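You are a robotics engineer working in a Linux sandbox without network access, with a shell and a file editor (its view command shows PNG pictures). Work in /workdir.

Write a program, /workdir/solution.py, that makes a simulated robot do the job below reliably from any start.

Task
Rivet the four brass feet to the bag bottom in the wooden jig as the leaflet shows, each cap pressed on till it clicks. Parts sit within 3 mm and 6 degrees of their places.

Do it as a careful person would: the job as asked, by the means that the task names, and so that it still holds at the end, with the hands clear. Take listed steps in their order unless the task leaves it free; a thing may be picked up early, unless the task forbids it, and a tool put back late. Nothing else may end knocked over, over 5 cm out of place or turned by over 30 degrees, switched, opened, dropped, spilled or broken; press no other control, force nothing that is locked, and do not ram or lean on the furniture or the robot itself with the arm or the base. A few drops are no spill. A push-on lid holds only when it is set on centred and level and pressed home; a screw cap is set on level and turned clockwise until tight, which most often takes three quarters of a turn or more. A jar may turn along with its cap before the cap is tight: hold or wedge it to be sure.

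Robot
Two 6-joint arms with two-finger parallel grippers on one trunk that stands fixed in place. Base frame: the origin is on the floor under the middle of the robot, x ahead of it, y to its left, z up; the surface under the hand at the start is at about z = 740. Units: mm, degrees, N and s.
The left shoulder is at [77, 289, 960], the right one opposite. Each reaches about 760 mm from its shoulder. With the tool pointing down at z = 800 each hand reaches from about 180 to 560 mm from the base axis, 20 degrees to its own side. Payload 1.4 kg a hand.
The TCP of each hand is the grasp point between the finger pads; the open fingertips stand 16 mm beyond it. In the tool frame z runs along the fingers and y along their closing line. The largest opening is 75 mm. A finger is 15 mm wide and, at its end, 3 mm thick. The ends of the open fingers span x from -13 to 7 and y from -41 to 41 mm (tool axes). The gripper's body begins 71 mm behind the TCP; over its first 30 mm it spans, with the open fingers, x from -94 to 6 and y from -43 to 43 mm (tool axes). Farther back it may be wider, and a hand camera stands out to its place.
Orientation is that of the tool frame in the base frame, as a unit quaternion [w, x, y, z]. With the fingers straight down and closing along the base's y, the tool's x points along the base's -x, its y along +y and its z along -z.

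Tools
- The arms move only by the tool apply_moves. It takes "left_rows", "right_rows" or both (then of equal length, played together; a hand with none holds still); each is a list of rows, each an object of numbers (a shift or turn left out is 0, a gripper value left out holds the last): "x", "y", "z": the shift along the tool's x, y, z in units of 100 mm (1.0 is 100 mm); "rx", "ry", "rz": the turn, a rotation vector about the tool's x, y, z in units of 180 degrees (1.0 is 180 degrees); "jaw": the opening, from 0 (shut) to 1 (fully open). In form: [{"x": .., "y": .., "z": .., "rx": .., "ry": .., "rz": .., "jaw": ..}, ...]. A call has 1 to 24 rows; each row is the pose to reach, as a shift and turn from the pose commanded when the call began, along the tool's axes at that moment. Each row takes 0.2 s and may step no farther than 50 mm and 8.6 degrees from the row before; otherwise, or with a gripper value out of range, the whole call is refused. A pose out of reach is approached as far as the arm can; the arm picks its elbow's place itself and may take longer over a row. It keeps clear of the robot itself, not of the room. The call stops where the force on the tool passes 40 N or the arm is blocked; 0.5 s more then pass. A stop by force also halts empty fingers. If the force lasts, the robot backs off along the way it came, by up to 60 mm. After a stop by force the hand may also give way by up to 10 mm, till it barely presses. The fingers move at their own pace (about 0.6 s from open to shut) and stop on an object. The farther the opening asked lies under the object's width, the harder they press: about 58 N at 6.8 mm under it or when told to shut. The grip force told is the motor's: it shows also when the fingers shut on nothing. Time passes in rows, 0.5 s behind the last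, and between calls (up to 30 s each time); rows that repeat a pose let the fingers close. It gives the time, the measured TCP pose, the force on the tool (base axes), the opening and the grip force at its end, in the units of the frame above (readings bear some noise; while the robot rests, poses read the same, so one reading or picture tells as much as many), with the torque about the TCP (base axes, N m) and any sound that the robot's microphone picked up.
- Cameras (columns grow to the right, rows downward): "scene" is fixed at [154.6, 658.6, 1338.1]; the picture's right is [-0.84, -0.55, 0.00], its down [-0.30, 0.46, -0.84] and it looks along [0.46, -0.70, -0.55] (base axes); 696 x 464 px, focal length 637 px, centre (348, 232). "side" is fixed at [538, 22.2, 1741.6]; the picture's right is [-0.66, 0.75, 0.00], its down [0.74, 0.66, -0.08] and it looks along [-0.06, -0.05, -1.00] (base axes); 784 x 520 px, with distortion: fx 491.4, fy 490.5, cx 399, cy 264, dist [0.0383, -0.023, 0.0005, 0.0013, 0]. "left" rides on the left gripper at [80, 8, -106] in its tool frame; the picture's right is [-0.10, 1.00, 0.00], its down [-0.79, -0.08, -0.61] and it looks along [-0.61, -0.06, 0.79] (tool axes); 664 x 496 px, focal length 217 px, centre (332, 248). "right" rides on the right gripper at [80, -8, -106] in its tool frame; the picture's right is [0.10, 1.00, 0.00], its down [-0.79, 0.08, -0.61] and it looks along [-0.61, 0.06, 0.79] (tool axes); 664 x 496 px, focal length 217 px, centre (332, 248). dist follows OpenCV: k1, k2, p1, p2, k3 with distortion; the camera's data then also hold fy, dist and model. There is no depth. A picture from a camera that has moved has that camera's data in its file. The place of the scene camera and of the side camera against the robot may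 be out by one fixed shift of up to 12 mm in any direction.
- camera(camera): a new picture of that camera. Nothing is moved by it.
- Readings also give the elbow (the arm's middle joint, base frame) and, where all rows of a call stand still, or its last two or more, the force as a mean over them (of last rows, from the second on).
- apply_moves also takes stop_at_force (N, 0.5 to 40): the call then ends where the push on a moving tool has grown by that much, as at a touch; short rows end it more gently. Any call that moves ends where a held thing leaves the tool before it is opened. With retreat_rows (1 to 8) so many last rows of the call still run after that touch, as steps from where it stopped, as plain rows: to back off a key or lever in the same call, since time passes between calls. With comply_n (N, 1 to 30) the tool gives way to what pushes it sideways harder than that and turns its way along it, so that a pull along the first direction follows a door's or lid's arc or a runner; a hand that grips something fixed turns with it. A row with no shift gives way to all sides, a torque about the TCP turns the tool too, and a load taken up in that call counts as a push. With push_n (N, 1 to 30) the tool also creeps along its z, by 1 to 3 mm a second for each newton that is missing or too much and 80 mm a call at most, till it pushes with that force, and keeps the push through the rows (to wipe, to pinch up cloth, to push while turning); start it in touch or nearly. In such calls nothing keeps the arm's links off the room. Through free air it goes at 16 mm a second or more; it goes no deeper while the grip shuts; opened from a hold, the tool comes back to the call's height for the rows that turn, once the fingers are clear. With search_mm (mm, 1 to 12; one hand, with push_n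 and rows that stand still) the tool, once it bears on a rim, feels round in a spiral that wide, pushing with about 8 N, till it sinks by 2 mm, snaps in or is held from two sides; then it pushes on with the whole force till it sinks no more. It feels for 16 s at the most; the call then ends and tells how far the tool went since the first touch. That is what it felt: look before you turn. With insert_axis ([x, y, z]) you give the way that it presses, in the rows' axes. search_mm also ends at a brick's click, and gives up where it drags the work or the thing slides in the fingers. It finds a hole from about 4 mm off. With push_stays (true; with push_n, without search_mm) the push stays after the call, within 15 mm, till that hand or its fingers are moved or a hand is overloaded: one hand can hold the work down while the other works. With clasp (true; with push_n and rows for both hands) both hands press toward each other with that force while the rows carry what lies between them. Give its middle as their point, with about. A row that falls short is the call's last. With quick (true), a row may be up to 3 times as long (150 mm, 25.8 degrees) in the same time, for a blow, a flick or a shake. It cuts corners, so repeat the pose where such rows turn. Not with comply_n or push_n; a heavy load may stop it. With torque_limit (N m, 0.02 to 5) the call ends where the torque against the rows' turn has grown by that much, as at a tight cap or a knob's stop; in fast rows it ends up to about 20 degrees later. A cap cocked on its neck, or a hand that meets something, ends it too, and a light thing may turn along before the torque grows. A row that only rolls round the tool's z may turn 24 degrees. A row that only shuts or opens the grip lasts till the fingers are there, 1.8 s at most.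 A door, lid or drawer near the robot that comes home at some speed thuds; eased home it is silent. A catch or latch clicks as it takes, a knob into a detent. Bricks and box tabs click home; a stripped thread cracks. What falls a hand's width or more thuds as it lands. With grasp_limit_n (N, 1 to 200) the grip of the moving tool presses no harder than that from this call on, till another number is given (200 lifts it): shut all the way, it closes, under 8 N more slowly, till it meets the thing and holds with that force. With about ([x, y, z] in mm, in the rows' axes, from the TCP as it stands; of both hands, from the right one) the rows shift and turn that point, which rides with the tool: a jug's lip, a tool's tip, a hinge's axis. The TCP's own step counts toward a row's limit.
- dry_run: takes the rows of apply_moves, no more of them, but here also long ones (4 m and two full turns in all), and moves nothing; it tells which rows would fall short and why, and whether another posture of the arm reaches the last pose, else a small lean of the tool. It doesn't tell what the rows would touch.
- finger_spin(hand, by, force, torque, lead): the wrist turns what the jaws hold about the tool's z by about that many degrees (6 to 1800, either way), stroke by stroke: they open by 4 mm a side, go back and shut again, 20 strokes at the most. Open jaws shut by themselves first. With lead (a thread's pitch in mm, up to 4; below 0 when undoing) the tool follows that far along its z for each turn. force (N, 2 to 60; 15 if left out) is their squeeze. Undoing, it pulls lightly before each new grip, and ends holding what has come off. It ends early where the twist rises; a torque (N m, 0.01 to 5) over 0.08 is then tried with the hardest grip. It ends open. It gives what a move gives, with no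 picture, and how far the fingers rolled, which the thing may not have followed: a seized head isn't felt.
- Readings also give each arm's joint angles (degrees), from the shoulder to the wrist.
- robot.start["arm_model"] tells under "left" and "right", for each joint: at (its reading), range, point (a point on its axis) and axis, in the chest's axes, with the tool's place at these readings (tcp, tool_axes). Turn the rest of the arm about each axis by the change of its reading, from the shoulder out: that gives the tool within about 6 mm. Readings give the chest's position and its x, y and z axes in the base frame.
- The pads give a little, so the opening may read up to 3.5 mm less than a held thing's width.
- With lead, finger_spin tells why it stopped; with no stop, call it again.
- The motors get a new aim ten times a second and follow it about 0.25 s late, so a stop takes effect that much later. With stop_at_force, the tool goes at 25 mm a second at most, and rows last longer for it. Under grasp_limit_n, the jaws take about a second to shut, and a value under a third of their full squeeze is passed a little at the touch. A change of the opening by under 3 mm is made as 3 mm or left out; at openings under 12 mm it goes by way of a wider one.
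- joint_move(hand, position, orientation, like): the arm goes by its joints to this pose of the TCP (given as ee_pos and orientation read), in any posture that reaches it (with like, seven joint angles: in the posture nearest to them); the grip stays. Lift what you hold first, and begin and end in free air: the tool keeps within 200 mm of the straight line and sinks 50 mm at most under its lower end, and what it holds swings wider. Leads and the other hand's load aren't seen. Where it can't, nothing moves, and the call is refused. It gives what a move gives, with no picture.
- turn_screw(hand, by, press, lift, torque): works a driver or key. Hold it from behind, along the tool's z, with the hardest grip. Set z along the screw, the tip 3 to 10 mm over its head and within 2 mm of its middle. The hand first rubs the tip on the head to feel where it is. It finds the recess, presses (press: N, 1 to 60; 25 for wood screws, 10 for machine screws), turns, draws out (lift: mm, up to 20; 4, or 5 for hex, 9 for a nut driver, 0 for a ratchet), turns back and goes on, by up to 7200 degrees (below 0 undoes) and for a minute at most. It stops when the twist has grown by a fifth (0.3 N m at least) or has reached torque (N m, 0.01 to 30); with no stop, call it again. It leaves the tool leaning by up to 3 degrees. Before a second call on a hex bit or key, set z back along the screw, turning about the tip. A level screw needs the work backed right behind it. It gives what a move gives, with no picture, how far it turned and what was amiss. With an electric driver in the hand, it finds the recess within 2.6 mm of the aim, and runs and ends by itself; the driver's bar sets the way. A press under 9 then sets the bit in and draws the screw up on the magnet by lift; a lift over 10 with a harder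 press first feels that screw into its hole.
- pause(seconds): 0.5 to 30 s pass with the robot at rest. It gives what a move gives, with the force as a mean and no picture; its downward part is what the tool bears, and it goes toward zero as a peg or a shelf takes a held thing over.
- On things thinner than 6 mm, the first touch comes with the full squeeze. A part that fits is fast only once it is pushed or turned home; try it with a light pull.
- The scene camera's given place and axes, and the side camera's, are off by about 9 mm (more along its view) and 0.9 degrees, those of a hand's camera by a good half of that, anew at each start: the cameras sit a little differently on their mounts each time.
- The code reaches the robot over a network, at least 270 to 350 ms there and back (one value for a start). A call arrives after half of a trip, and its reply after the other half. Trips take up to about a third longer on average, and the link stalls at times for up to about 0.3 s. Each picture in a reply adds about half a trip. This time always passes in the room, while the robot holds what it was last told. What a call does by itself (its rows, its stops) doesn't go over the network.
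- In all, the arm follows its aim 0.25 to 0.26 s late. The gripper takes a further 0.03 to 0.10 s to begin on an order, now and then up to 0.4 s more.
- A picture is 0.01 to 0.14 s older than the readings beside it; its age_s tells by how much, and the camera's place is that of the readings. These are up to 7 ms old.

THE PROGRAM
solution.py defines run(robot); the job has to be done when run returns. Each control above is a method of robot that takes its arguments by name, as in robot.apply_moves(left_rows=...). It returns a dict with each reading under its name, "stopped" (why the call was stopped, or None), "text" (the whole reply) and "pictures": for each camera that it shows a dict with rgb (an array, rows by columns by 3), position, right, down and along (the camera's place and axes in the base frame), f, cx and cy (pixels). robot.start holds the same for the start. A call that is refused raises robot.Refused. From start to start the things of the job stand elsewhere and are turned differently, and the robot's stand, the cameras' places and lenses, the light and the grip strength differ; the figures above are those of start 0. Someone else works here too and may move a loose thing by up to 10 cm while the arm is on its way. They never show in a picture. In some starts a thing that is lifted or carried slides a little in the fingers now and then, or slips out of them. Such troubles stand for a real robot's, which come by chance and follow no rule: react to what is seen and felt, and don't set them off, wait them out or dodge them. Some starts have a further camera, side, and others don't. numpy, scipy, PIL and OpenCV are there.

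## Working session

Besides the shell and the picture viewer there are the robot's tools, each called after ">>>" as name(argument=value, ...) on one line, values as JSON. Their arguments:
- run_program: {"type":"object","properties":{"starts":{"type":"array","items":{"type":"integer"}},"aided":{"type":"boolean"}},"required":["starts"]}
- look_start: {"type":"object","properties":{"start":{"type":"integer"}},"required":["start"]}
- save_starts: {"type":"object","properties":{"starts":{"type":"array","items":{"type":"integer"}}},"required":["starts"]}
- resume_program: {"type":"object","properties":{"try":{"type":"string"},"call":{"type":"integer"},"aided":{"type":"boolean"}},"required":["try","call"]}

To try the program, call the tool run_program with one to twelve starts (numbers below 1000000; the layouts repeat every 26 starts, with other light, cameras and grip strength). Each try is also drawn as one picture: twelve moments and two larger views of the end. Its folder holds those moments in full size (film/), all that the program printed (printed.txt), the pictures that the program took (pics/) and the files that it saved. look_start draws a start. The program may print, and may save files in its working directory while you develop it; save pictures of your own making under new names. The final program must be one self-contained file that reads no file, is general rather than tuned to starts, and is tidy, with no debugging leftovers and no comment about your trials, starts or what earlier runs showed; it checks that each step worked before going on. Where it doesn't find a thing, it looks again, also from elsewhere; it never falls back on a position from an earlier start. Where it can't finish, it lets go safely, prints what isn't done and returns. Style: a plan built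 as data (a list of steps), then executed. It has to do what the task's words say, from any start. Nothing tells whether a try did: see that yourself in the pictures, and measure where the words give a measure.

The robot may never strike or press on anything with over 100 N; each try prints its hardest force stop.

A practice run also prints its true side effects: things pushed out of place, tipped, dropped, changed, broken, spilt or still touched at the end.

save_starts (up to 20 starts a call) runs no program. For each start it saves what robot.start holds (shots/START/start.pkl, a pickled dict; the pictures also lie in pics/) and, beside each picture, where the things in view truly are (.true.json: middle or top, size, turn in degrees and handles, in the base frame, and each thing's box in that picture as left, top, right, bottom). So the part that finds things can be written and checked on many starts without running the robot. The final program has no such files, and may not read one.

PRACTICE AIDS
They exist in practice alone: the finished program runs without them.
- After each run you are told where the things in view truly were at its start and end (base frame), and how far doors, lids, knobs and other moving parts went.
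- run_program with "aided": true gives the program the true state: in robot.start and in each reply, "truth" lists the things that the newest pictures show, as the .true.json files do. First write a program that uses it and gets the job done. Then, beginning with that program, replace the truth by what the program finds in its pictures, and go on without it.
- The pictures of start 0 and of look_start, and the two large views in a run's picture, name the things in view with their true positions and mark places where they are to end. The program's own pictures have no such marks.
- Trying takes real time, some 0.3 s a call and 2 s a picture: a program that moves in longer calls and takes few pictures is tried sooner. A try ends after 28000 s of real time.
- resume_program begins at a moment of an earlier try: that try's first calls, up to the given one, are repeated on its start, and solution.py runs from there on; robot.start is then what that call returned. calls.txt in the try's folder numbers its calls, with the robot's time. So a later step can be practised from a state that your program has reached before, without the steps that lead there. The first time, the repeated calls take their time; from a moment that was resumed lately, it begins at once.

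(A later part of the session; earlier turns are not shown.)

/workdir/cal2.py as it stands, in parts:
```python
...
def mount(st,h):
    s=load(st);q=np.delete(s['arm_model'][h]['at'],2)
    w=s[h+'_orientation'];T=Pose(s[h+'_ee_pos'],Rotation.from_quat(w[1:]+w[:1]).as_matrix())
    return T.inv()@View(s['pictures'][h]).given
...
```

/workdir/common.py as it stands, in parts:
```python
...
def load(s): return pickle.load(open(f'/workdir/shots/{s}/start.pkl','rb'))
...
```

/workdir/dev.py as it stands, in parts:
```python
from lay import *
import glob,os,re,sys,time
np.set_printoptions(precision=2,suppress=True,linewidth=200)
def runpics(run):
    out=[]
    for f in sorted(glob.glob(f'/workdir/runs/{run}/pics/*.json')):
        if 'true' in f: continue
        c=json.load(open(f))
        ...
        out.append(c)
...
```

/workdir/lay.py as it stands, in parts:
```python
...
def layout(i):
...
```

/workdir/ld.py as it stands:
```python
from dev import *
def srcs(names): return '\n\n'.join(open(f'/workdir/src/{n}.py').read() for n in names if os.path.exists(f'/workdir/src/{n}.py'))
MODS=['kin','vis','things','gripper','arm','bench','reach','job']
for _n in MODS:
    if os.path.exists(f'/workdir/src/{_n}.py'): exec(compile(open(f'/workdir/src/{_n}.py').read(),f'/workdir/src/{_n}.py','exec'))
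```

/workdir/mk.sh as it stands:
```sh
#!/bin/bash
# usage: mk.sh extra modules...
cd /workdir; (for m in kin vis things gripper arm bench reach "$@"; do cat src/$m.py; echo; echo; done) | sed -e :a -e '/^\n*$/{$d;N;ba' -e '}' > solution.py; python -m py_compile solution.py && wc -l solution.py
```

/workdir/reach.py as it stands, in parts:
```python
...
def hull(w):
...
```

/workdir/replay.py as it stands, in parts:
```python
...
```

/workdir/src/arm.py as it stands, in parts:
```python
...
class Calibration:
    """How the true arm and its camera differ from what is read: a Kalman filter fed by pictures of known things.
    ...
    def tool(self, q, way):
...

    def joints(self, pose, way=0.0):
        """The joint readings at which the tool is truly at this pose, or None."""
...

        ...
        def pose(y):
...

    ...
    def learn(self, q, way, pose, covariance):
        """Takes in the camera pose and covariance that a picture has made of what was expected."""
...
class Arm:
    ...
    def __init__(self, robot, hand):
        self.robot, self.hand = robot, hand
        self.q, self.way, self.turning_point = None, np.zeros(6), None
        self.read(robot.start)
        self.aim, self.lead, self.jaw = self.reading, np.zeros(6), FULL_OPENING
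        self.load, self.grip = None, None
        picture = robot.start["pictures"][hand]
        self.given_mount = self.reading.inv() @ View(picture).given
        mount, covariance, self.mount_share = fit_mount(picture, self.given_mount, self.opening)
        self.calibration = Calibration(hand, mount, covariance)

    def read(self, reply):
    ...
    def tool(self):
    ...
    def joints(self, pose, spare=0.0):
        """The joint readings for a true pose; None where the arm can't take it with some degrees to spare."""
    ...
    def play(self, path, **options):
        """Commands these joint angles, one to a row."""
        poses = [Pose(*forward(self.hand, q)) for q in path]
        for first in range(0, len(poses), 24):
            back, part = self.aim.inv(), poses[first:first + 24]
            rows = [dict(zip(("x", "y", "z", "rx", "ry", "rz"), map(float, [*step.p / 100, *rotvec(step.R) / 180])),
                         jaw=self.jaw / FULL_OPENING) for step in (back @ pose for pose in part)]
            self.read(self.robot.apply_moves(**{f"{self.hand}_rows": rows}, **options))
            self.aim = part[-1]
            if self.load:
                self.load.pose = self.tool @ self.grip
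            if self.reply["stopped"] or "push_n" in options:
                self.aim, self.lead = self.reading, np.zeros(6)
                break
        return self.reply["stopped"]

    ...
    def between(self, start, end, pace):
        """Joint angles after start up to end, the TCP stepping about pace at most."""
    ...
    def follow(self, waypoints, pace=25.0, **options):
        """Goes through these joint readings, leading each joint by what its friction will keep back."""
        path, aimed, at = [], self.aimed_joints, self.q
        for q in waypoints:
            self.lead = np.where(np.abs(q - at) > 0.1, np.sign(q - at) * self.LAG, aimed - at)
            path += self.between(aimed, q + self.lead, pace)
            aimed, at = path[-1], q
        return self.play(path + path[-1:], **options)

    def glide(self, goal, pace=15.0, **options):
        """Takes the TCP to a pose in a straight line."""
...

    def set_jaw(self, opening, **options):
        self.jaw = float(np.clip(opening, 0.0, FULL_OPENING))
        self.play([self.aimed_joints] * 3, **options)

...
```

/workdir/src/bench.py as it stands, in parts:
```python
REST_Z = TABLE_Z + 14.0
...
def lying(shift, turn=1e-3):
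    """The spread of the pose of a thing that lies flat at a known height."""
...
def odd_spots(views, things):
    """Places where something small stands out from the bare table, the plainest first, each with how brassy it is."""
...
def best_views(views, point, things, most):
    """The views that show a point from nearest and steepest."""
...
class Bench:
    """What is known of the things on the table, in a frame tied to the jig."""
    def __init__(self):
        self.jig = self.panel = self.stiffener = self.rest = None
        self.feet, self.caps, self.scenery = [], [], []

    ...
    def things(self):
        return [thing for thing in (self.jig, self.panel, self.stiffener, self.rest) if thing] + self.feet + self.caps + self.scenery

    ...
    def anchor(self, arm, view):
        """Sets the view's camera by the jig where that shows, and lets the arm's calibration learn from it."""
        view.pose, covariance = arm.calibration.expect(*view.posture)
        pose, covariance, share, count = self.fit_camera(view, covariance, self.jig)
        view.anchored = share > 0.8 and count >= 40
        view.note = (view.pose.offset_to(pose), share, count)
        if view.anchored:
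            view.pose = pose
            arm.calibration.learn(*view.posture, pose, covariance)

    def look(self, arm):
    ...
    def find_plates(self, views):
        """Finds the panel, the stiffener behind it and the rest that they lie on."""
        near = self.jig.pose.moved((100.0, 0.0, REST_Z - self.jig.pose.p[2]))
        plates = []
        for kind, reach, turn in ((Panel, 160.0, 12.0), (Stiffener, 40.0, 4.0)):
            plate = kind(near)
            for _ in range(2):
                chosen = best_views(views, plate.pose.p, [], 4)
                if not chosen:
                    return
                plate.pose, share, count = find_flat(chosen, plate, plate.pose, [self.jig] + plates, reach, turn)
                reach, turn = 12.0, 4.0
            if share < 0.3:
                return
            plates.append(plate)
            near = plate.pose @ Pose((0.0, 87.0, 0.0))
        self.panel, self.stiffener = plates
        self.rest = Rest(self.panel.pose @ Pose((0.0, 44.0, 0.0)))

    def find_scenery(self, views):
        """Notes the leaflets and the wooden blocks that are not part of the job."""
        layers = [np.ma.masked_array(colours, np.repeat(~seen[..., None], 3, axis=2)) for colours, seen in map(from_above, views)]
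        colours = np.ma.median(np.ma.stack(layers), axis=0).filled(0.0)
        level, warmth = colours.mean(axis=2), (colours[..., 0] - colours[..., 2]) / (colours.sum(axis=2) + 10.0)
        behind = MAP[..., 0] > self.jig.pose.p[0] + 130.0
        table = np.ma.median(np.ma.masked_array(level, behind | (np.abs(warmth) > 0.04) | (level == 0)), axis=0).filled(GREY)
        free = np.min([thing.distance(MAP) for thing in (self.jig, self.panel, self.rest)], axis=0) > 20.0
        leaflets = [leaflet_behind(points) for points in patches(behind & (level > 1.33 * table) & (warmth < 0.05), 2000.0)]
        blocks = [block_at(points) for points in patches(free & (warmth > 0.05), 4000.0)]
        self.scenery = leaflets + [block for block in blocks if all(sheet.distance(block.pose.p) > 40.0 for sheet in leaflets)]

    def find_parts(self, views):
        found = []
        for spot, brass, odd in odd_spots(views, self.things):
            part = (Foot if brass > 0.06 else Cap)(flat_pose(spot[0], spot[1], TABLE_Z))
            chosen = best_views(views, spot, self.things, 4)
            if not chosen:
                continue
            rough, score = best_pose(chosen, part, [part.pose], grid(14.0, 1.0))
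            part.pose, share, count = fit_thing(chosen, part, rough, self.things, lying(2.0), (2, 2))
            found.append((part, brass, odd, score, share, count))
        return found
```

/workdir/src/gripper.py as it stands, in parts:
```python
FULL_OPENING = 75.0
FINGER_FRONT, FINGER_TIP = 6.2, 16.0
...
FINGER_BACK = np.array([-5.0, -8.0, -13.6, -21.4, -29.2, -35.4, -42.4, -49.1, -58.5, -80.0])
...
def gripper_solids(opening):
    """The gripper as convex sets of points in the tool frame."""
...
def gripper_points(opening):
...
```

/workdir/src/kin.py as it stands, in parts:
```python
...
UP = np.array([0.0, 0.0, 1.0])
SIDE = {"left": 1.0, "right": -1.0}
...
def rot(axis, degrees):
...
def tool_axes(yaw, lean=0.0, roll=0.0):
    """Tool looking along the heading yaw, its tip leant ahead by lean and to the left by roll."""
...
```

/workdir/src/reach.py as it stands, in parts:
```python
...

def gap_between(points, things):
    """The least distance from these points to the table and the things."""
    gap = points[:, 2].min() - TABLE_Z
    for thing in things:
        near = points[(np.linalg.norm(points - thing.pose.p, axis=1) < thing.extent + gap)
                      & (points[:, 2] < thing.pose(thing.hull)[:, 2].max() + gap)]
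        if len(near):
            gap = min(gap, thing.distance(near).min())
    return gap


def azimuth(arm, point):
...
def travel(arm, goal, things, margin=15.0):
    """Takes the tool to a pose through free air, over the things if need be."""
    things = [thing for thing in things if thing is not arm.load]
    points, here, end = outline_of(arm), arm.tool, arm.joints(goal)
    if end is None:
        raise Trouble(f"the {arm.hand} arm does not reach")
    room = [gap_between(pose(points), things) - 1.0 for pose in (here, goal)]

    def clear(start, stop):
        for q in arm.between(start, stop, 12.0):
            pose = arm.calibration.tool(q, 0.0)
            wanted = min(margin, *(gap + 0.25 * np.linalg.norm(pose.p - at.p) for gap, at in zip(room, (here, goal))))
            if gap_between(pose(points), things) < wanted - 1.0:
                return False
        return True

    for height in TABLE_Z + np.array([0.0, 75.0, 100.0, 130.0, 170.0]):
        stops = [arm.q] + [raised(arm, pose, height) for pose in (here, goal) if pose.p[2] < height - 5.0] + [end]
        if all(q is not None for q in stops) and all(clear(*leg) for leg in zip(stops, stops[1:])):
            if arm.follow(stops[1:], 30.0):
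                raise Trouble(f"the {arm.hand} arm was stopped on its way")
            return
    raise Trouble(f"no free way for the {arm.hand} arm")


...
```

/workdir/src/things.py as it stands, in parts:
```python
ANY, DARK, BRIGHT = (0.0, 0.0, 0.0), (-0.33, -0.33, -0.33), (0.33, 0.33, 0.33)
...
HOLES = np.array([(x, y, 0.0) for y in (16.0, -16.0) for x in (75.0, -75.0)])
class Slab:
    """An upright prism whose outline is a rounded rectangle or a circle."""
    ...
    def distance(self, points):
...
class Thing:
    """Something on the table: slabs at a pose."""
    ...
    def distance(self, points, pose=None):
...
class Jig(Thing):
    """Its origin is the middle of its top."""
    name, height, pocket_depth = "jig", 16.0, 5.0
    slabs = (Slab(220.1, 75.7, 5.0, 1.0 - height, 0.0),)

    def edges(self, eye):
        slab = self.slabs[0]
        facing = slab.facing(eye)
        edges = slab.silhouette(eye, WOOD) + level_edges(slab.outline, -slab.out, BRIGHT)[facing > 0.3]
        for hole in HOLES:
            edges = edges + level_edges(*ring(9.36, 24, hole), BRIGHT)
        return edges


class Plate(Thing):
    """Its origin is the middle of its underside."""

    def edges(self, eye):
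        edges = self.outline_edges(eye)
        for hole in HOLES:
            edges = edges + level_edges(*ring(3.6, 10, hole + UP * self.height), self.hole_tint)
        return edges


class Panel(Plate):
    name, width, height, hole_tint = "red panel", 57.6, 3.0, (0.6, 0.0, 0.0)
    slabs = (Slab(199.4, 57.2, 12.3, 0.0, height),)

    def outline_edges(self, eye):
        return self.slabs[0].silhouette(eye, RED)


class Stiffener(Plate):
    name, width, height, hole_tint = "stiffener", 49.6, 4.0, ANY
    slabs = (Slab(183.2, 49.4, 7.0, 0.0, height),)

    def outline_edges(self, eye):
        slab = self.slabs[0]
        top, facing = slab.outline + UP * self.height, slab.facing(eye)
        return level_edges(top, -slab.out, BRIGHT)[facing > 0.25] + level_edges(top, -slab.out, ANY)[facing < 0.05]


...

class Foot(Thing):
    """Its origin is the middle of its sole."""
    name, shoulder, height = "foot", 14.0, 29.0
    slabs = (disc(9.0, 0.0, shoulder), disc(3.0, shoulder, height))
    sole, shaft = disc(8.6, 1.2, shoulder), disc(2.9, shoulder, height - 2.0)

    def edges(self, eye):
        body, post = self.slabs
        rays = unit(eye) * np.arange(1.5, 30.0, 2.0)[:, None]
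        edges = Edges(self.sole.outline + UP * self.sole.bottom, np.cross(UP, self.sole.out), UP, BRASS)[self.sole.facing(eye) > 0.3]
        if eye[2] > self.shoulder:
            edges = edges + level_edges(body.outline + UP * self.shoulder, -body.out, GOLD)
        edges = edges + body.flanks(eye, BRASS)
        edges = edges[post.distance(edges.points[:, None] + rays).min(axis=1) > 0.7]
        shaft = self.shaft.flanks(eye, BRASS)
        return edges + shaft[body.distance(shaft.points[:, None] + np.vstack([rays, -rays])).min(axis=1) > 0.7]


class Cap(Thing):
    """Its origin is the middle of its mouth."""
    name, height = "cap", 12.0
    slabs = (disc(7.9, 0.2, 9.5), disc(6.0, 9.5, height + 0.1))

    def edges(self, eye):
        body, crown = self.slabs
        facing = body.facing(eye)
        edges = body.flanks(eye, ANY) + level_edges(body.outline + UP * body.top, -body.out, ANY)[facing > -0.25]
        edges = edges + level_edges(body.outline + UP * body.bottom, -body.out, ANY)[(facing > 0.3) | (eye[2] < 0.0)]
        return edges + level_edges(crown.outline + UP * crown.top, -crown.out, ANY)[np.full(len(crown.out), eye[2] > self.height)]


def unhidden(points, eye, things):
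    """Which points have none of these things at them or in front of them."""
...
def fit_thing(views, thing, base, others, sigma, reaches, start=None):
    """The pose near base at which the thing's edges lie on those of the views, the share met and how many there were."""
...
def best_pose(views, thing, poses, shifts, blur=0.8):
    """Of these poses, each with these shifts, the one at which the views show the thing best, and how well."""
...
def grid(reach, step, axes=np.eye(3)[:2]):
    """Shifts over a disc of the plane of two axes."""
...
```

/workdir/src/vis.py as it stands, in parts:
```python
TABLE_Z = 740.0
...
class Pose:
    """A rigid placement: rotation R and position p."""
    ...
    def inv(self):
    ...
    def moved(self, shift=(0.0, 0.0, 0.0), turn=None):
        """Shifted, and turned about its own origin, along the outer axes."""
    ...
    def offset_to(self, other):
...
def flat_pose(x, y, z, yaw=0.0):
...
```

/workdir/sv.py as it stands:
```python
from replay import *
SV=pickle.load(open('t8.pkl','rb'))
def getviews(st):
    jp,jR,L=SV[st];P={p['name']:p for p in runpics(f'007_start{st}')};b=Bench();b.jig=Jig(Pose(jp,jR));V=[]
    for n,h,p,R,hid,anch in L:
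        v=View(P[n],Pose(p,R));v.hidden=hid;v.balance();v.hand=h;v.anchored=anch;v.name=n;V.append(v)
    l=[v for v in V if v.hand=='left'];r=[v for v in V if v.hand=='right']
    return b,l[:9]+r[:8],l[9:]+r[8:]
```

```bash
cd /workdir; python - <<'E'
import re
def sub(f,a,b):
    s=open(f).read(); assert a in s,(f,a); open(f,'w').write(s.replace(a,b,1))
# reach: per-point needs
sub('src/reach.py','''def gap_between(points, things):
    """The least distance from these points to the table and the things."""
    gap = points[:, 2].min() - TABLE_Z
    for thing in things:
        near = points[(np.linalg.norm(points - thing.pose.p, axis=1) < thing.extent + gap)
                      & (points[:, 2] < thing.pose(thing.hull)[:, 2].max() + gap)]
        if len(near):
            gap = min(gap, thing.distance(near).min())
    return gap
''','''def gap_between(points, things, need=0.0, table=40.0):
    """The least distance from these points to the things, less what each point needs; distances over table don't matter."""
    need, gap = need * np.ones(len(points)), table
    for thing in things:
        near = ((np.linalg.norm(points - thing.pose.p, axis=1) - need < thing.extent + gap)
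                & (points[:, 2] - need < thing.pose(thing.hull)[:, 2].max() + gap))
        if near.any():
            gap = min(gap, (thing.distance(points[near]) - need[near]).min())
    return gap


def clearance(points, things):
    """The least distance from these points to the table and the things."""
    return gap_between(points, things, 0.0, points[:, 2].min() - TABLE_Z)
''')
s=open('src/reach.py').read()
s=s.replace('gap_between(pose(points)','clearance(pose(points)');open('src/reach.py','w').write(s)
sub('src/bench.py','''        view.note = (view.pose.offset_to(pose), share, count)
        if view.anchored:
            view.pose = pose
            arm.calibration.learn(*view.posture, pose, covariance)
''','''        if view.anchored:
            arm.calibration.learn(*view.posture, pose, covariance)
            view.pose = arm.calibration.tool(*view.posture) @ arm.calibration.camera_in_tool
''')
sub('src/bench.py','share < 0.3','share < 0.5')
s=open('src/bench.py').read()
s=s[:s.index('    def find_parts')]+'''    def find_parts(self, views):
        """Adds the feet and caps that these views show standing on the table, the plainest first, up to four of each."""
        found = []
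        for spot, brass, _ in odd_spots(views, self.things):
            part = (Foot if brass > 0.06 else Cap)(flat_pose(spot[0], spot[1], TABLE_Z))
            chosen = best_views(views, spot, self.things, 4)
            if chosen and self.in_work_area(spot):
                rough, score = best_pose(chosen, part, [part.pose], grid(14.0, 1.0))
                part.pose = fit_thing(chosen, part, rough, self.things, lying(2.0), (2, 2))[0]
                found.append((score, part))
        for score, part in sorted(found, key=lambda find: -find[0]):
            kind = self.feet if isinstance(part, Foot) else self.caps
            if score > 0.4 and len(kind) < len(HOLES) and clearance(part.pose.p[None] + 6.0 * UP, self.things) > 5.0:
                kind.append(part)

    def in_work_area(self, point):
        """Whether a point is on the jig's side of the other kit."""
        return all(thing.distance(point) > 10.0 and (abs(point[1] - self.jig.pose.p[1]) < abs(thing.pose.p[1] - self.jig.pose.p[1])
                   or (point[1] - self.jig.pose.p[1]) * (thing.pose.p[1] - self.jig.pose.p[1]) < 0) for thing in self.blocks)
'''
s=s.replace("self.feet, self.caps, self.scenery = [], [], []","self.feet, self.caps, self.leaflets, self.blocks = [], [], [], []").replace("self.caps + self.scenery","self.caps + self.leaflets + self.blocks")
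s=s.replace('''        leaflets = [leaflet_behind''','''        self.leaflets = [leaflet_behind''').replace('''        self.scenery = leaflets + [block for block in blocks if all(sheet.distance(block.pose.p) > 40.0 for sheet in leaflets)]''','''        self.blocks = [block for block in blocks if all(sheet.distance(block.pose.p) > 40.0 for sheet in self.leaflets)]''')
open('src/bench.py','w').write(s)
E
cat > t10.py <<'E'
from sv import *
OUT={}
for st in (1,2,4,9,12,13,14,17):
    t0=time.time();b,V,W=getviews(st);b.find_plates(V);b.find_scenery(V);d=layout(st)
    T=d['red bottom panel'][0];X=flat_pose(*T['centre'][:2],REST_Z,T['yaw'])@b.panel.pose.inv()
    b.find_parts(V);TT=np.array([t['centre'][:2] for n in('brass bag foot','rivet cap') for t in d[n]])
    print(st,[round(np.linalg.norm(TT-X(p.pose.p)[:2],axis=1).min(),1) for p in b.feet+b.caps],[(X(k.pose.p)[:2].round(),k.slabs[0].half*2) for k in b.blocks],round(time.time()-t0,1))
    def pk(t): return (type(t).__name__,t.pose.p,t.pose.R,[(s.half*2,s.radius,s.bottom,s.top,s.at) for s in t.slabs])
    OUT[st]=[pk(t) for t in b.things]
pickle.dump(OUT,open('t10b.pkl','wb'))
E
OMP_NUM_THREADS=1 python t10.py
```

```text
1 [np.float64(0.6), np.float64(1.8), np.float64(6.6), np.float64(1.0), np.float64(0.8), np.float64(1.8), np.float64(2.1), np.float64(3.6)] [(array([522., 461.]), array([136., 188.]))] 6.2
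2 [np.float64(2.7), np.float64(1.5), np.float64(1.6), np.float64(2.3), np.float64(0.8), np.float64(2.1), np.float64(2.6), np.float64(1.7)] [(array([572., 360.]), array([132., 184.]))] 5.5
4 [np.float64(1.6), np.float64(2.0), np.float64(1.6), np.float64(2.6), np.float64(2.3), np.float64(2.6), np.float64(2.3), np.float64(2.1)] [(array([521., 464.]), array([132.67, 188.78]))] 5.6
9 [np.float64(1.1), np.float64(2.3), np.float64(2.7), np.float64(2.3)] [(array([520., 460.]), array([186.17, 136.22])), (array([804.,  59.]), array([143.31,  49.72]))] 5.9
12 [np.float64(2.3), np.float64(2.6), np.float64(1.5), np.float64(1.8), np.float64(1.4), np.float64(0.3), np.float64(0.3), np.float64(1.5)] [(array([575., 263.]), array([190.39, 128.06]))] 5.7
13 [np.float64(1.9), np.float64(1.3), np.float64(2.7)] [(array([520., 313.]), array([185.45, 132.61])), (array([802., -75.]), array([172.,  42.]))] 5.3
14 [np.float64(1.2), np.float64(1.1), np.float64(1.8), np.float64(1.3), np.float64(0.5), np.float64(0.4), np.float64(0.2), np.float64(1.2)] [(array([571., 361.]), array([188.07, 129.44]))] 6.1
17 [np.float64(1.4), np.float64(1.6), np.float64(1.0), np.float64(1.2), np.float64(0.7), np.float64(1.4), np.float64(2.3), np.float64(3.7)] [(array([571., 264.]), array([189.21, 130.28]))] 5.9
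```

```bash
cd /workdir; python - <<'E'
def sub(f,a,b):
    s=open(f).read(); assert a in s,(f,a); open(f,'w').write(s.replace(a,b,1))
sub('src/bench.py','''        self.blocks = [block for block in blocks if all(sheet.distance(block.pose.p) > 40.0 for sheet in self.leaflets)]''',
'''        self.blocks = [block for block in blocks if all(sheet.pose.inv()(block.pose.p)[0] < -20.0 for sheet in self.leaflets)]''')
s=open('src/bench.py').read()
s=s[:s.index('    def in_work_area')]+'''    def in_work_area(self, point):
        """Whether a point is clear of the other kit and on the jig's side of it."""
        middle = self.jig.pose.p[1]
        return all(block.distance(point) > 10.0 and (point[1] - middle) / (block.pose.p[1] - middle) < 1.0 for block in self.blocks)
'''
open('src/bench.py','w').write(s)
E
sed -i 's/\[round(np.linalg.norm(TT-X(p.pose.p)\[:2\],axis=1).min(),1) for p in b.feet+b.caps\]/np.array([np.linalg.norm(TT-X(p.pose.p)[:2],axis=1).min() for p in b.feet+b.caps])/' t10.py
OMP_NUM_THREADS=1 python t10.py; python - <<'E'
import pickle,numpy as np
np.set_printoptions(precision=0,suppress=True)
O=pickle.load(open('/workdir/t10b.pkl','rb'))
for st in O: print(st,[(t[1],t[3][0][0]) for t in O[st] if t[0]=='Thing'])
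E
```

```text
1 [0.6  1.8  6.59 1.03 0.82 1.82 2.05 3.59] [(array([522., 461.]), array([136., 188.]))] 6.3
2 [2.72 1.55 1.61 2.26 0.83 2.15 2.59 1.67] [(array([572., 360.]), array([132., 184.]))] 5.8
4 [1.59 1.95 1.62 2.57 2.34 2.63 2.25 2.1 ] [(array([521., 464.]), array([132.67, 188.78]))] 5.8
9 [1.15 2.32 2.73 2.32 2.16 1.65 3.53 2.07] [(array([520., 460.]), array([186.17, 136.22]))] 6.1
12 [2.25 2.63 1.47 1.85 1.41 0.33 0.31 1.51] [(array([575., 263.]), array([190.39, 128.06]))] 5.5
13 [1.65 0.98 0.99 0.57 1.89 1.53 1.34 2.65] [(array([520., 313.]), array([185.45, 132.61]))] 5.7
14 [1.22 1.12 1.75 1.27 0.54 0.45 0.19 1.23] [(array([571., 361.]), array([188.07, 129.44]))] 5.7
17 [1.43 1.65 0.98 1.2  0.75 1.36 2.26 3.74] [(array([571., 264.]), array([189.21, 130.28]))] 5.5
1 [(array([696.,  10., 743.]), array([ 40., 426.])), (array([691., 503., 743.]), array([40., 80.])), (array([542., 470., 740.]), array([136., 188.]))]
2 [(array([719., 448., 743.]), array([ 40., 190.])), (array([753., -22., 743.]), array([ 40., 422.])), (array([572., 356., 740.]), array([132., 184.]))]
4 [(array([682., 500., 743.]), array([40., 86.])), (array([718.,  40., 743.]), array([ 40., 426.])), (array([534., 462., 740.]), array([133., 189.]))]
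9 [(array([648., 505., 743.]), array([40., 76.])), (array([695.,  74., 743.]), array([ 40., 426.])), (array([ 695., -532.,  743.]), array([40., 26.])), (array([501., 457., 740.]), array([186., 136.]))]
12 [(array([723., 415., 743.]), array([ 40., 256.])), (array([783., -61., 743.]), array([ 40., 424.])), (array([578., 290., 740.]), array([190., 128.]))]
13 [(array([666., 430., 743.]), array([ 40., 226.])), (array([ 705., -111.,  743.]), array([ 40., 428.])), (array([815., 440., 743.]), array([ 40., 206.])), (array([518., 315., 740.]), array([185., 133.]))]
14 [(array([701., 455., 743.]), array([ 40., 176.])), (array([778.,  -7., 743.]), array([ 40., 424.])), (array([559., 361., 740.]), array([188., 129.]))]
17 [(array([712., 418., 743.]), array([ 40., 250.])), (array([ 755., -134.,  743.]), array([ 40., 426.])), (array([564., 298., 740.]), array([189., 130.]))]
```

```bash
cd /workdir; python - <<'E'
def sub(f,a,b):
    s=open(f).read(); assert a in s,(f,a); open(f,'w').write(s.replace(a,b,1))
f='src/things.py'
sub(f,'''    """Its origin is the middle of its underside."""

''','''    """Its origin is the middle of its underside."""
    turns, squeeze = (0.0, 180.0), 15.0

''')
sub(f,'''    name, width, height, hole_tint = "red panel", 57.6, 3.0, (0.6, 0.0, 0.0)
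''','''    name, width, height, hole_tint = "red panel", 57.6, 3.0, (0.6, 0.0, 0.0)
    approach, release, seat_height, entry = 75.0, 68.0, 9.0, 15.0
''')
sub(f,'''    name, width, height, hole_tint = "stiffener", 49.6, 4.0, ANY
''','''    name, width, height, hole_tint = "stiffener", 49.6, 4.0, ANY
    approach, release, seat_height, entry = 68.0, 60.0, 12.0, 12.0
''')
sub(f,'''class Foot(Thing):
    """Its origin is the middle of its sole."""
    name, shoulder, height = "foot", 14.0, 29.0
''','''class Part(Thing):
    """A small round part; the fingertips take it at pinch_height."""
    turns = range(-180, 180, 15)


class Foot(Part):
    """Its origin is the middle of its sole."""
    name, width, shoulder, height = "foot", 6.0, 14.0, 29.0
    approach, release, squeeze, pinch_height, seat_height, entry = 26.0, 18.0, 30.0, 16.5, -5.0, 5.0
''')
sub(f,'''class Cap(Thing):
    """Its origin is the middle of its mouth."""
    name, height = "cap", 12.0
''','''class Cap(Part):
    """Its origin is the middle of its mouth."""
    name, width, height = "cap", 16.0, 12.0
    approach, release, squeeze, pinch_height, seat_height, entry = 30.0, 24.0, 40.0, 2.0, 16.0, 8.0
''')
sub(f,'''    name, height, pocket_depth = "jig", 16.0, 5.0''','''    name, height = "jig", 16.0''')
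f='src/arm.py'
sub(f,"self.q, self.way, self.turning_point = None, np.zeros(6), None","self.q, self.way = None, np.zeros(6)")
sub(f,"self.aim, self.lead, self.jaw = self.reading, np.zeros(6), FULL_OPENING","self.aim, self.jaw = self.reading, FULL_OPENING")
sub(f,"mount, covariance, self.mount_share =","mount, covariance, _ =")
sub(f,"self.aim, self.lead = self.reading, np.zeros(6)\n","self.aim = self.reading\n")
sub(f,'''            self.lead = np.where(np.abs(q - at) > 0.1, np.sign(q - at) * self.LAG, aimed - at)
            path += self.between(aimed, q + self.lead, pace)''','''            lead = np.where(np.abs(q - at) > 0.1, np.sign(q - at) * self.LAG, aimed - at)
            path += self.between(aimed, q + lead, pace)''')
sub(f,'''    def set_jaw(''','''    def settle(self, goal, tolerance, tries=5):
        """Nudges the TCP till it is within a tolerance of the pose; height counts for less."""
        for _ in range(tries):
            if np.linalg.norm((self.tool.p - goal.p) * (1.0, 1.0, 0.5)) < tolerance:
                return
            self.glide(goal, 5.0)

    def set_jaw(''')
E
cat > src/holds.py <<'E'
TIP_CORNERS = np.array([(FINGER_FRONT, 0.0, FINGER_TIP), (FINGER_BACK[0], 0.0, FINGER_TIP)])
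PAD_MIDDLE = np.array([1.0, 0.0, 14.0])


def pinch(height, R, along=0.0):
    """The grip on a thing whose upright axis runs between the pads, the fingertips' ends at a height on it."""
    p = np.array([along, 0.0, 0.0]) - R @ PAD_MIDDLE
    p[2] = height - (TIP_CORNERS @ R.T)[:, 2].min()
    return Pose(p, R).inv()


def grips(thing):
    """The ways to hold a thing, as its pose in the tool frame, each with how awkward it is."""
    if isinstance(thing, Part):
        return [((lean / 20.0) ** 2, pinch(thing.pinch_height, tool_axes(0.0, lean))) for lean in range(0, 51, 5)]
    return [(((lean + 10.0) / 25.0) ** 2 + (roll / 4.0) ** 2 + (along / 25.0) ** 2,
             pinch(thing.height - 4.5 - thing.width / 2 * abs(math.sin(math.radians(roll))), tool_axes(0.0, lean, roll), along))
            for lean in range(-35, 26, 5) for roll in range(-12, 13, 3) for along in (-20.0, 0.0, 20.0)]


def strain(q):
    """How awkward a posture is: a wrist far from straight or an elbow near to it."""
    return ((q[4] - 90.0) / 50.0) ** 2 + (q[5] / 110.0) ** 2 + (q[3] / 85.0) ** 4 + (max(45.0 - q[2], 0.0) / 20.0) ** 2


def room(tool, opening, things):
    """How much room the gripper has to spare; it needs more the farther from the fingertips."""
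    points = gripper_points(opening)
    need, points = 0.04 * np.linalg.norm(points[:, ::2] - PAD_MIDDLE[::2], axis=1), tool(points)
    return min((points[:, 2] - need).min() - TABLE_Z, gap_between(points, things, need + 1.0, 12.0))


def best_turn(arm, thing, pose, grip, opening, things, lift=0.0):
    """Of the poses that are alike for this thing, the best one to hold it in, with its cost (infinite where there is none)."""
    things = [other for other in things if other is not thing]
    options = []
    for turn in thing.turns:
        turned = pose.moved(turn=UP * turn)
        q = arm.joints(turned @ grip.inv(), 6.0)
        if q is not None:
            options.append((strain(q), turned))
    best = (math.inf, None)
    for cost, turned in sorted(options, key=lambda option: option[0]):
        if cost >= best[0]:
            break
        tool = turned @ grip.inv()
        if arm.joints(tool.moved(UP * 30.0)) is not None and room(tool.moved(UP * lift), opening, things) > 0.0:
            crowding = 1.0 / (0.3 + room(tool.moved(UP * (lift + 5.0)), opening + 4.0, things).clip(0.0) / 2.0)
            eye = tool(arm.calibration.mount.p)
            hidden = 1.0 - unhidden(turned(thing.hull[::7]) + UP * 2.0, eye, things).mean()
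            best = min(best, (cost + crowding + 3.0 * hidden, turned), key=lambda option: option[0])
    return best


def best_hold(arms, thing, seat, things, most=math.inf):
    """The best way to take a thing to a seat in one go: cost, arm, grip and the thing's pose as the grip takes it."""
    best = (most, None, None, None)
    lift = 0.0 if isinstance(thing, Part) else 4.0
    for awkward, grip in sorted(grips(thing), key=lambda option: option[0]):
        for arm in arms:
            if awkward < best[0]:
                cost, turned = best_turn(arm, thing, thing.pose, grip, thing.approach, things)
                if seat and awkward + cost < best[0]:
                    cost += best_turn(arm, thing, seat, grip, thing.release, things, lift)[0]
                if awkward + cost < best[0]:
                    best = (awkward + cost, arm, grip, turned)
    return best


def fingertip_poses(arms, points, things):
    """The best arm and tool poses to touch each of these points from above with the shut fingertips, or None."""
    tips = np.vstack(gripper_solids(0.0)[:2])
    options = []
    for arm in arms:
        for tilt in range(0, 56, 5):
            for spin in range(-90, 91, 30):
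                R = tool_axes(azimuth(arm, points[0]), tilt) @ rot(UP, spin)
                ends = tips @ R.T
                poses = [Pose(point - ends[ends[:, 2] < ends[:, 2].min() + 0.5].mean(axis=0), R) for point in points]
                postures = [arm.joints(pose.moved(UP * rise), 6.0) for pose in poses for rise in (-8.0, 25.0)]
                if all(q is not None for q in postures):
                    options.append(((tilt / 25.0) ** 2 + max(map(strain, postures)), arm, poses))
    for _, arm, poses in sorted(options, key=lambda option: option[0]):
        if all(room(pose.moved(UP * 3.0), 0.0, things) > 0.0 for pose in poses):
            return arm, poses
    return None
E
cat > t17.py <<'E'
from ld import *
exec(open('src/holds.py').read())
O=pickle.load(open('t10b.pkl','rb'))
class A(Arm):
    def __init__(s,h):
        s.hand=h;s.calibration=Calibration(h,Pose((80,8*SIDE[h],-106)),np.eye(6));s.calibration.x[:]=0
arms=[A(h) for h in SIDE]
def mk(st):
    b=Bench()
    for n,p,R,sl in O[st]:
        if n=='Thing': b.leaflets.append(Thing(Pose(p,R),[Slab(*h,r,bo,to,*at[:2]) for h,r,bo,to,at in sl]))
        else:
            t=globals()[n](Pose(p,R))
            if n=='Foot': b.feet.append(t)
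            elif n=='Cap': b.caps.append(t)
            else: setattr(b,n.lower(),t)
    return b
def desc(h):
    c,a,g,t=h
    if not a: return None
    T=t@g.inv();q=a.joints(T);return '%.1f %s lean%.0f roll%.0f q2=%.0f q4=%.0f q5=%.0f'%(c,a.hand[0],math.degrees(math.asin(-T.R[2,0])),math.degrees(math.asin(T.R[2,1])),q[2],q[4],q[5])
if __name__=='__main__':
  for st in O:
    b=mk(st);t0=time.time();print(st)
    for kind in (b.feet,b.panel,b.stiffener,b.caps):
        if isinstance(kind,list):
            left=list(kind)
            for hole in HOLES:
                seat=b.jig.pose@Pose(hole+UP*kind[0].seat_height)
                hs=[(best_hold(arms,p,seat,b.things),p) for p in left];h,p=min(hs,key=lambda x:x[0][0]);left.remove(p)
                print('  ',p.name,p.pose.p[:2].round(),desc(h),'' if h[0]<6 else ('alone',desc(best_hold(arms,p,None,b.things))));p.pose=seat
        else:
            seat=b.jig.pose@Pose(UP*kind.seat_height);h=best_hold(arms,kind,seat,b.things);print('  ',kind.name,desc(h))
            if h[0]>5:
                to=b.rest.pose@Pose((0,-60,0));r=fingertip_poses(arms,[kind.pose.p+UP*kind.height,to.p+UP*kind.height],b.things)
                kind.pose=to;print('    drag',r and (r[0].hand,r[0].joints(r[1][0]).round(),round(math.degrees(math.acos(-r[1][0].R[2,2])))),desc(best_hold(arms,kind,seat,b.things)))
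            kind.pose=seat
    print(round(time.time()-t0,1))
E
sed -i "s/'reach','job'/'reach','holds','job'/" ld.py; sed -i 's/bench reach "/bench reach holds "/' mk.sh; OMP_NUM_THREADS=1 python t17.py
```

```text
1Traceback (most recent call last):
  File "/workdir/t17.py", line 30, in <module>
    hs=[(best_hold(arms,p,seat,b.things),p) for p in left];h,p=min(hs,key=lambda x:x[0][0]);left.remove(p)
         ~~~~~~~~~^^^^^^^^^^^^^^^^^^^^^^
  File "<string>", line 62, in best_hold
  File "<string>", line 48, in best_turn
AttributeError: 'float' object has no attribute 'clip'
```

```bash
cd /workdir; sed -i 's/crowding = 1.0 \/ (0.3 + room(tool.moved(UP \* (lift + 5.0)), opening + 4.0, things).clip(0.0) \/ 2.0)/crowding = 1.0 \/ (0.3 + max(room(tool.moved(UP * (lift + 5.0)), opening + 4.0, things), 0.0) \/ 2.0)/' src/holds.py; OMP_NUM_THREADS=1 python t17.py
```

```text
1
   foot [366. 121.] 1.8 l lean10 roll-0 q2=111 q4=90 q5=0 
   foot [432. 247.] 1.6 l lean5 roll0 q2=98 q4=89 q5=-6 
   foot [576. 270.] 2.0 l lean10 roll-0 q2=42 q4=91 q5=3 
   foot [724. 324.] 6.5 l lean45 roll0 q2=45 q4=88 q5=-2 ('alone', '5.2 l lean45 roll0 q2=45 q4=88 q5=-2')
   red panel 2.2 l lean-10 roll-0 q2=42 q4=80 q5=98
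   stiffener None
    drag ('left', array([15., 71., 46., 39., 88., 86.]), 25) 2.6 l lean-10 roll-0 q2=54 q4=80 q5=99
   cap [ 345. -198.] 1.5 r lean15 roll-0 q2=132 q4=91 q5=5 
   cap [523. -29.] 2.0 l lean20 roll0 q2=37 q4=92 q5=5 
   cap [491. -78.] 1.3 r lean10 roll-0 q2=64 q4=90 q5=-3 
   cap [ 528. -172.] 3.3 r lean30 roll0 q2=100 q4=90 q5=0 
8.3
2
   foot [407. -80.] 1.9 r lean10 roll0 q2=94 q4=90 q5=2 
   foot [374. 118.] 2.1 l lean15 roll0 q2=116 q4=90 q5=0 
   foot [452.   5.] 1.9 r lean10 roll-0 q2=57 q4=91 q5=8 
   foot [580. 265.] 2.1 l lean15 roll-0 q2=56 q4=91 q5=4 
   red panel None
    drag ('left', array([ 32.,  72.,  43.,  40.,  92., -86.]), 25) 8.6 l lean-25 roll-6 q2=32 q4=67 q5=105
   stiffener None
    drag ('left', array([20., 80., 39., 16., 87., 87.]), 45) None
   cap [ 516. -213.] 1.3 r lean10 roll0 q2=74 q4=89 q5=-4 
   cap [426.  93.] 1.5 l lean15 roll-0 q2=99 q4=90 q5=-0 
   cap [ 613. -173.] 2.0 r lean20 roll0 q2=38 q4=89 q5=-2 
   cap [466. 100.] 1.3 l lean10 roll0 q2=79 q4=89 q5=-4 
7.5
4
   foot [467. 281.] 1.9 l lean10 roll0 q2=95 q4=90 q5=3 
   foot [480. 234.] 1.7 l lean5 roll0 q2=80 q4=90 q5=-6 
   foot [525. 350.] 1.9 l lean10 roll0 q2=72 q4=89 q5=-6 
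   foot [584. 248.] 2.1 l lean15 roll0 q2=52 q4=91 q5=6 
   red panel 2.3 l lean-10 roll-0 q2=44 q4=80 q5=107
   stiffener None
    drag ('left', array([17., 74., 39., 42., 88., 86.]), 25) 3.2 l lean-10 roll-0 q2=55 q4=80 q5=108
   cap [380.  44.] 1.3 l lean10 roll0 q2=95 q4=89 q5=-6 
   cap [379. -44.] 1.1 l lean5 roll0 q2=61 q4=90 q5=2 
   cap [ 570. -119.] 1.6 r lean15 roll0 q2=42 q4=91 q5=4 
   cap [602. -73.] 3.1 r lean30 roll0 q2=56 q4=86 q5=-7 
8.2
9
   foot [377. 335.] 1.9 l lean10 roll0 q2=122 q4=89 q5=-6 
   foot [325. 108.] 1.6 l lean5 roll0 q2=113 q4=90 q5=5 
   foot [368. 153.] 1.8 l lean10 roll0 q2=115 q4=89 q5=-4 
   foot [446. 227.] 1.6 l lean5 roll-0 q2=92 q4=90 q5=-4 
   red panel 1.7 l lean0 roll-0 q2=45 q4=90 q5=-71
   stiffener None
    drag ('left', array([ 8., 71., 42., 42., 89., 28.]), 25) 1.9 l lean-5 roll-0 q2=51 q4=95 q5=-69
   cap [361.  42.] 1.3 l lean10 roll-0 q2=99 q4=89 q5=-4 
   cap [403.  26.] 1.3 l lean10 roll0 q2=84 q4=96 q5=37 
   cap [ 517. -228.] 1.2 r lean10 roll-0 q2=75 q4=89 q5=-6 
   cap [658. -39.] 4.9 r lean40 roll0 q2=39 q4=85 q5=-6 
9.3
12
   foot [448.  37.] 2.0 r lean10 roll0 q2=45 q4=89 q5=-4 
   foot [ 600. -246.] 2.6 r lean20 roll0 q2=56 q4=92 q5=6 
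   foot [589. 202.] 5.9 l lean40 roll-0 q2=96 q4=87 q5=-4 
   foot [701. 104.] 6.5 l lean45 roll-0 q2=41 q4=92 q5=2 ('alone', '5.3 l lean45 roll-0 q2=41 q4=92 q5=2')
   red panel 7.2 r lean-30 roll6 q2=29 q4=61 q5=101
    drag ('right', array([ 25.,  72.,  41.,  47.,  92., -86.]), 20) None
   stiffener None
    drag ('right', array([13., 77., 41., 22., 87., 87.]), 40) None
   cap [ 380. -314.] 1.2 r lean10 roll0 q2=122 q4=90 q5=-2 
   cap [420. -82.] 1.9 r lean20 roll0 q2=106 q4=90 q5=1 
   cap [ 424. -151.] 1.1 r lean5 roll0 q2=93 q4=91 q5=7 
   cap [ 453. -372.] 1.5 r lean15 roll0 q2=106 q4=91 q5=4 
5.5
13
   foot [386. -54.] 1.7 r lean5 roll0 q2=87 q4=91 q5=7 
   foot [433.  71.] 1.9 l lean10 roll0 q2=84 q4=90 q5=1 
   foot [493.  99.] 3.2 r lean25 roll0 q2=38 q4=89 q5=-2 
   foot [500. 181.] 1.9 l lean10 roll-0 q2=77 q4=90 q5=0 
   red panel 2.2 r lean-5 roll-0 q2=50 q4=85 q5=103
   stiffener None
    drag ('right', array([ 21.,  67.,  53.,  35.,  92., -86.]), 25) 4.2 r lean-5 roll-3 q2=49 q4=84 q5=106
   cap [ 321. -124.] 1.0 r lean5 roll0 q2=117 q4=90 q5=4 
   cap [273. -45.] 1.3 l lean10 roll0 q2=96 q4=90 q5=-2 
   cap [ 373. -192.] 1.0 r lean5 roll0 q2=112 q4=90 q5=4 
   cap [ 629. -254.] 2.2 r lean20 roll-0 q2=35 q4=92 q5=4 
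7.7
14
   foot [348.   5.] 2.1 r lean15 roll0 q2=99 q4=90 q5=2 
   foot [395. 159.] 2.1 l lean15 roll0 q2=115 q4=88 q5=-7 
   foot [445. -17.] 1.9 r lean10 roll0 q2=67 q4=91 q5=6 
   foot [430.  37.] 1.9 l lean10 roll0 q2=78 q4=91 q5=5 
   red panel None
    drag ('left', array([23., 73., 44., 33., 88., 86.]), 30) None
   stiffener None
    drag ('left', array([20., 83., 37., 11., 87., 87.]), 50) None
   cap [ 451. -328.] 1.5 r lean15 roll0 q2=108 q4=89 q5=-4 
   cap [ 550. -213.] 2.7 r lean25 roll0 q2=88 q4=88 q5=-5 
   cap [ 575. -155.] 1.6 r lean15 roll0 q2=47 q4=86 q5=-14 
   cap [ 764. -196.] None ('alone', None)
6.1
17
   foot [ 455. -234.] 1.8 r lean5 roll0 q2=90 q4=90 q5=-5 
   foot [352.   9.] 2.5 r lean20 roll0 q2=104 q4=91 q5=2 
   foot [346. 126.] 1.9 r lean10 roll-0 q2=46 q4=89 q5=-4 
   foot [453.  86.] 2.1 l lean15 roll0 q2=89 q4=90 q5=-1 
   red panel 5.9 r lean-25 roll6 q2=31 q4=66 q5=100
    drag ('right', array([ 26.,  67.,  51.,  37.,  92., -56.]), 25) 4.6 r lean-20 roll3 q2=34 q4=71 q5=102
   stiffener None
    drag ('right', array([ 23.,  78.,  36.,  31.,  93., -86.]), 35) 4.1 r lean-20 roll3 q2=34 q4=71 q5=102
   cap [ 387. -163.] 1.2 r lean5 roll0 q2=105 q4=89 q5=-7 
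   cap [ 598. -384.] 1.9 r lean20 roll0 q2=56 q4=92 q5=6 
   cap [530.  61.] 2.7 r lean25 roll0 q2=35 q4=93 q5=7 
   cap [ 717. -308.] 5.1 r lean40 roll0 q2=34 q4=89 q5=-1 
6.2
```

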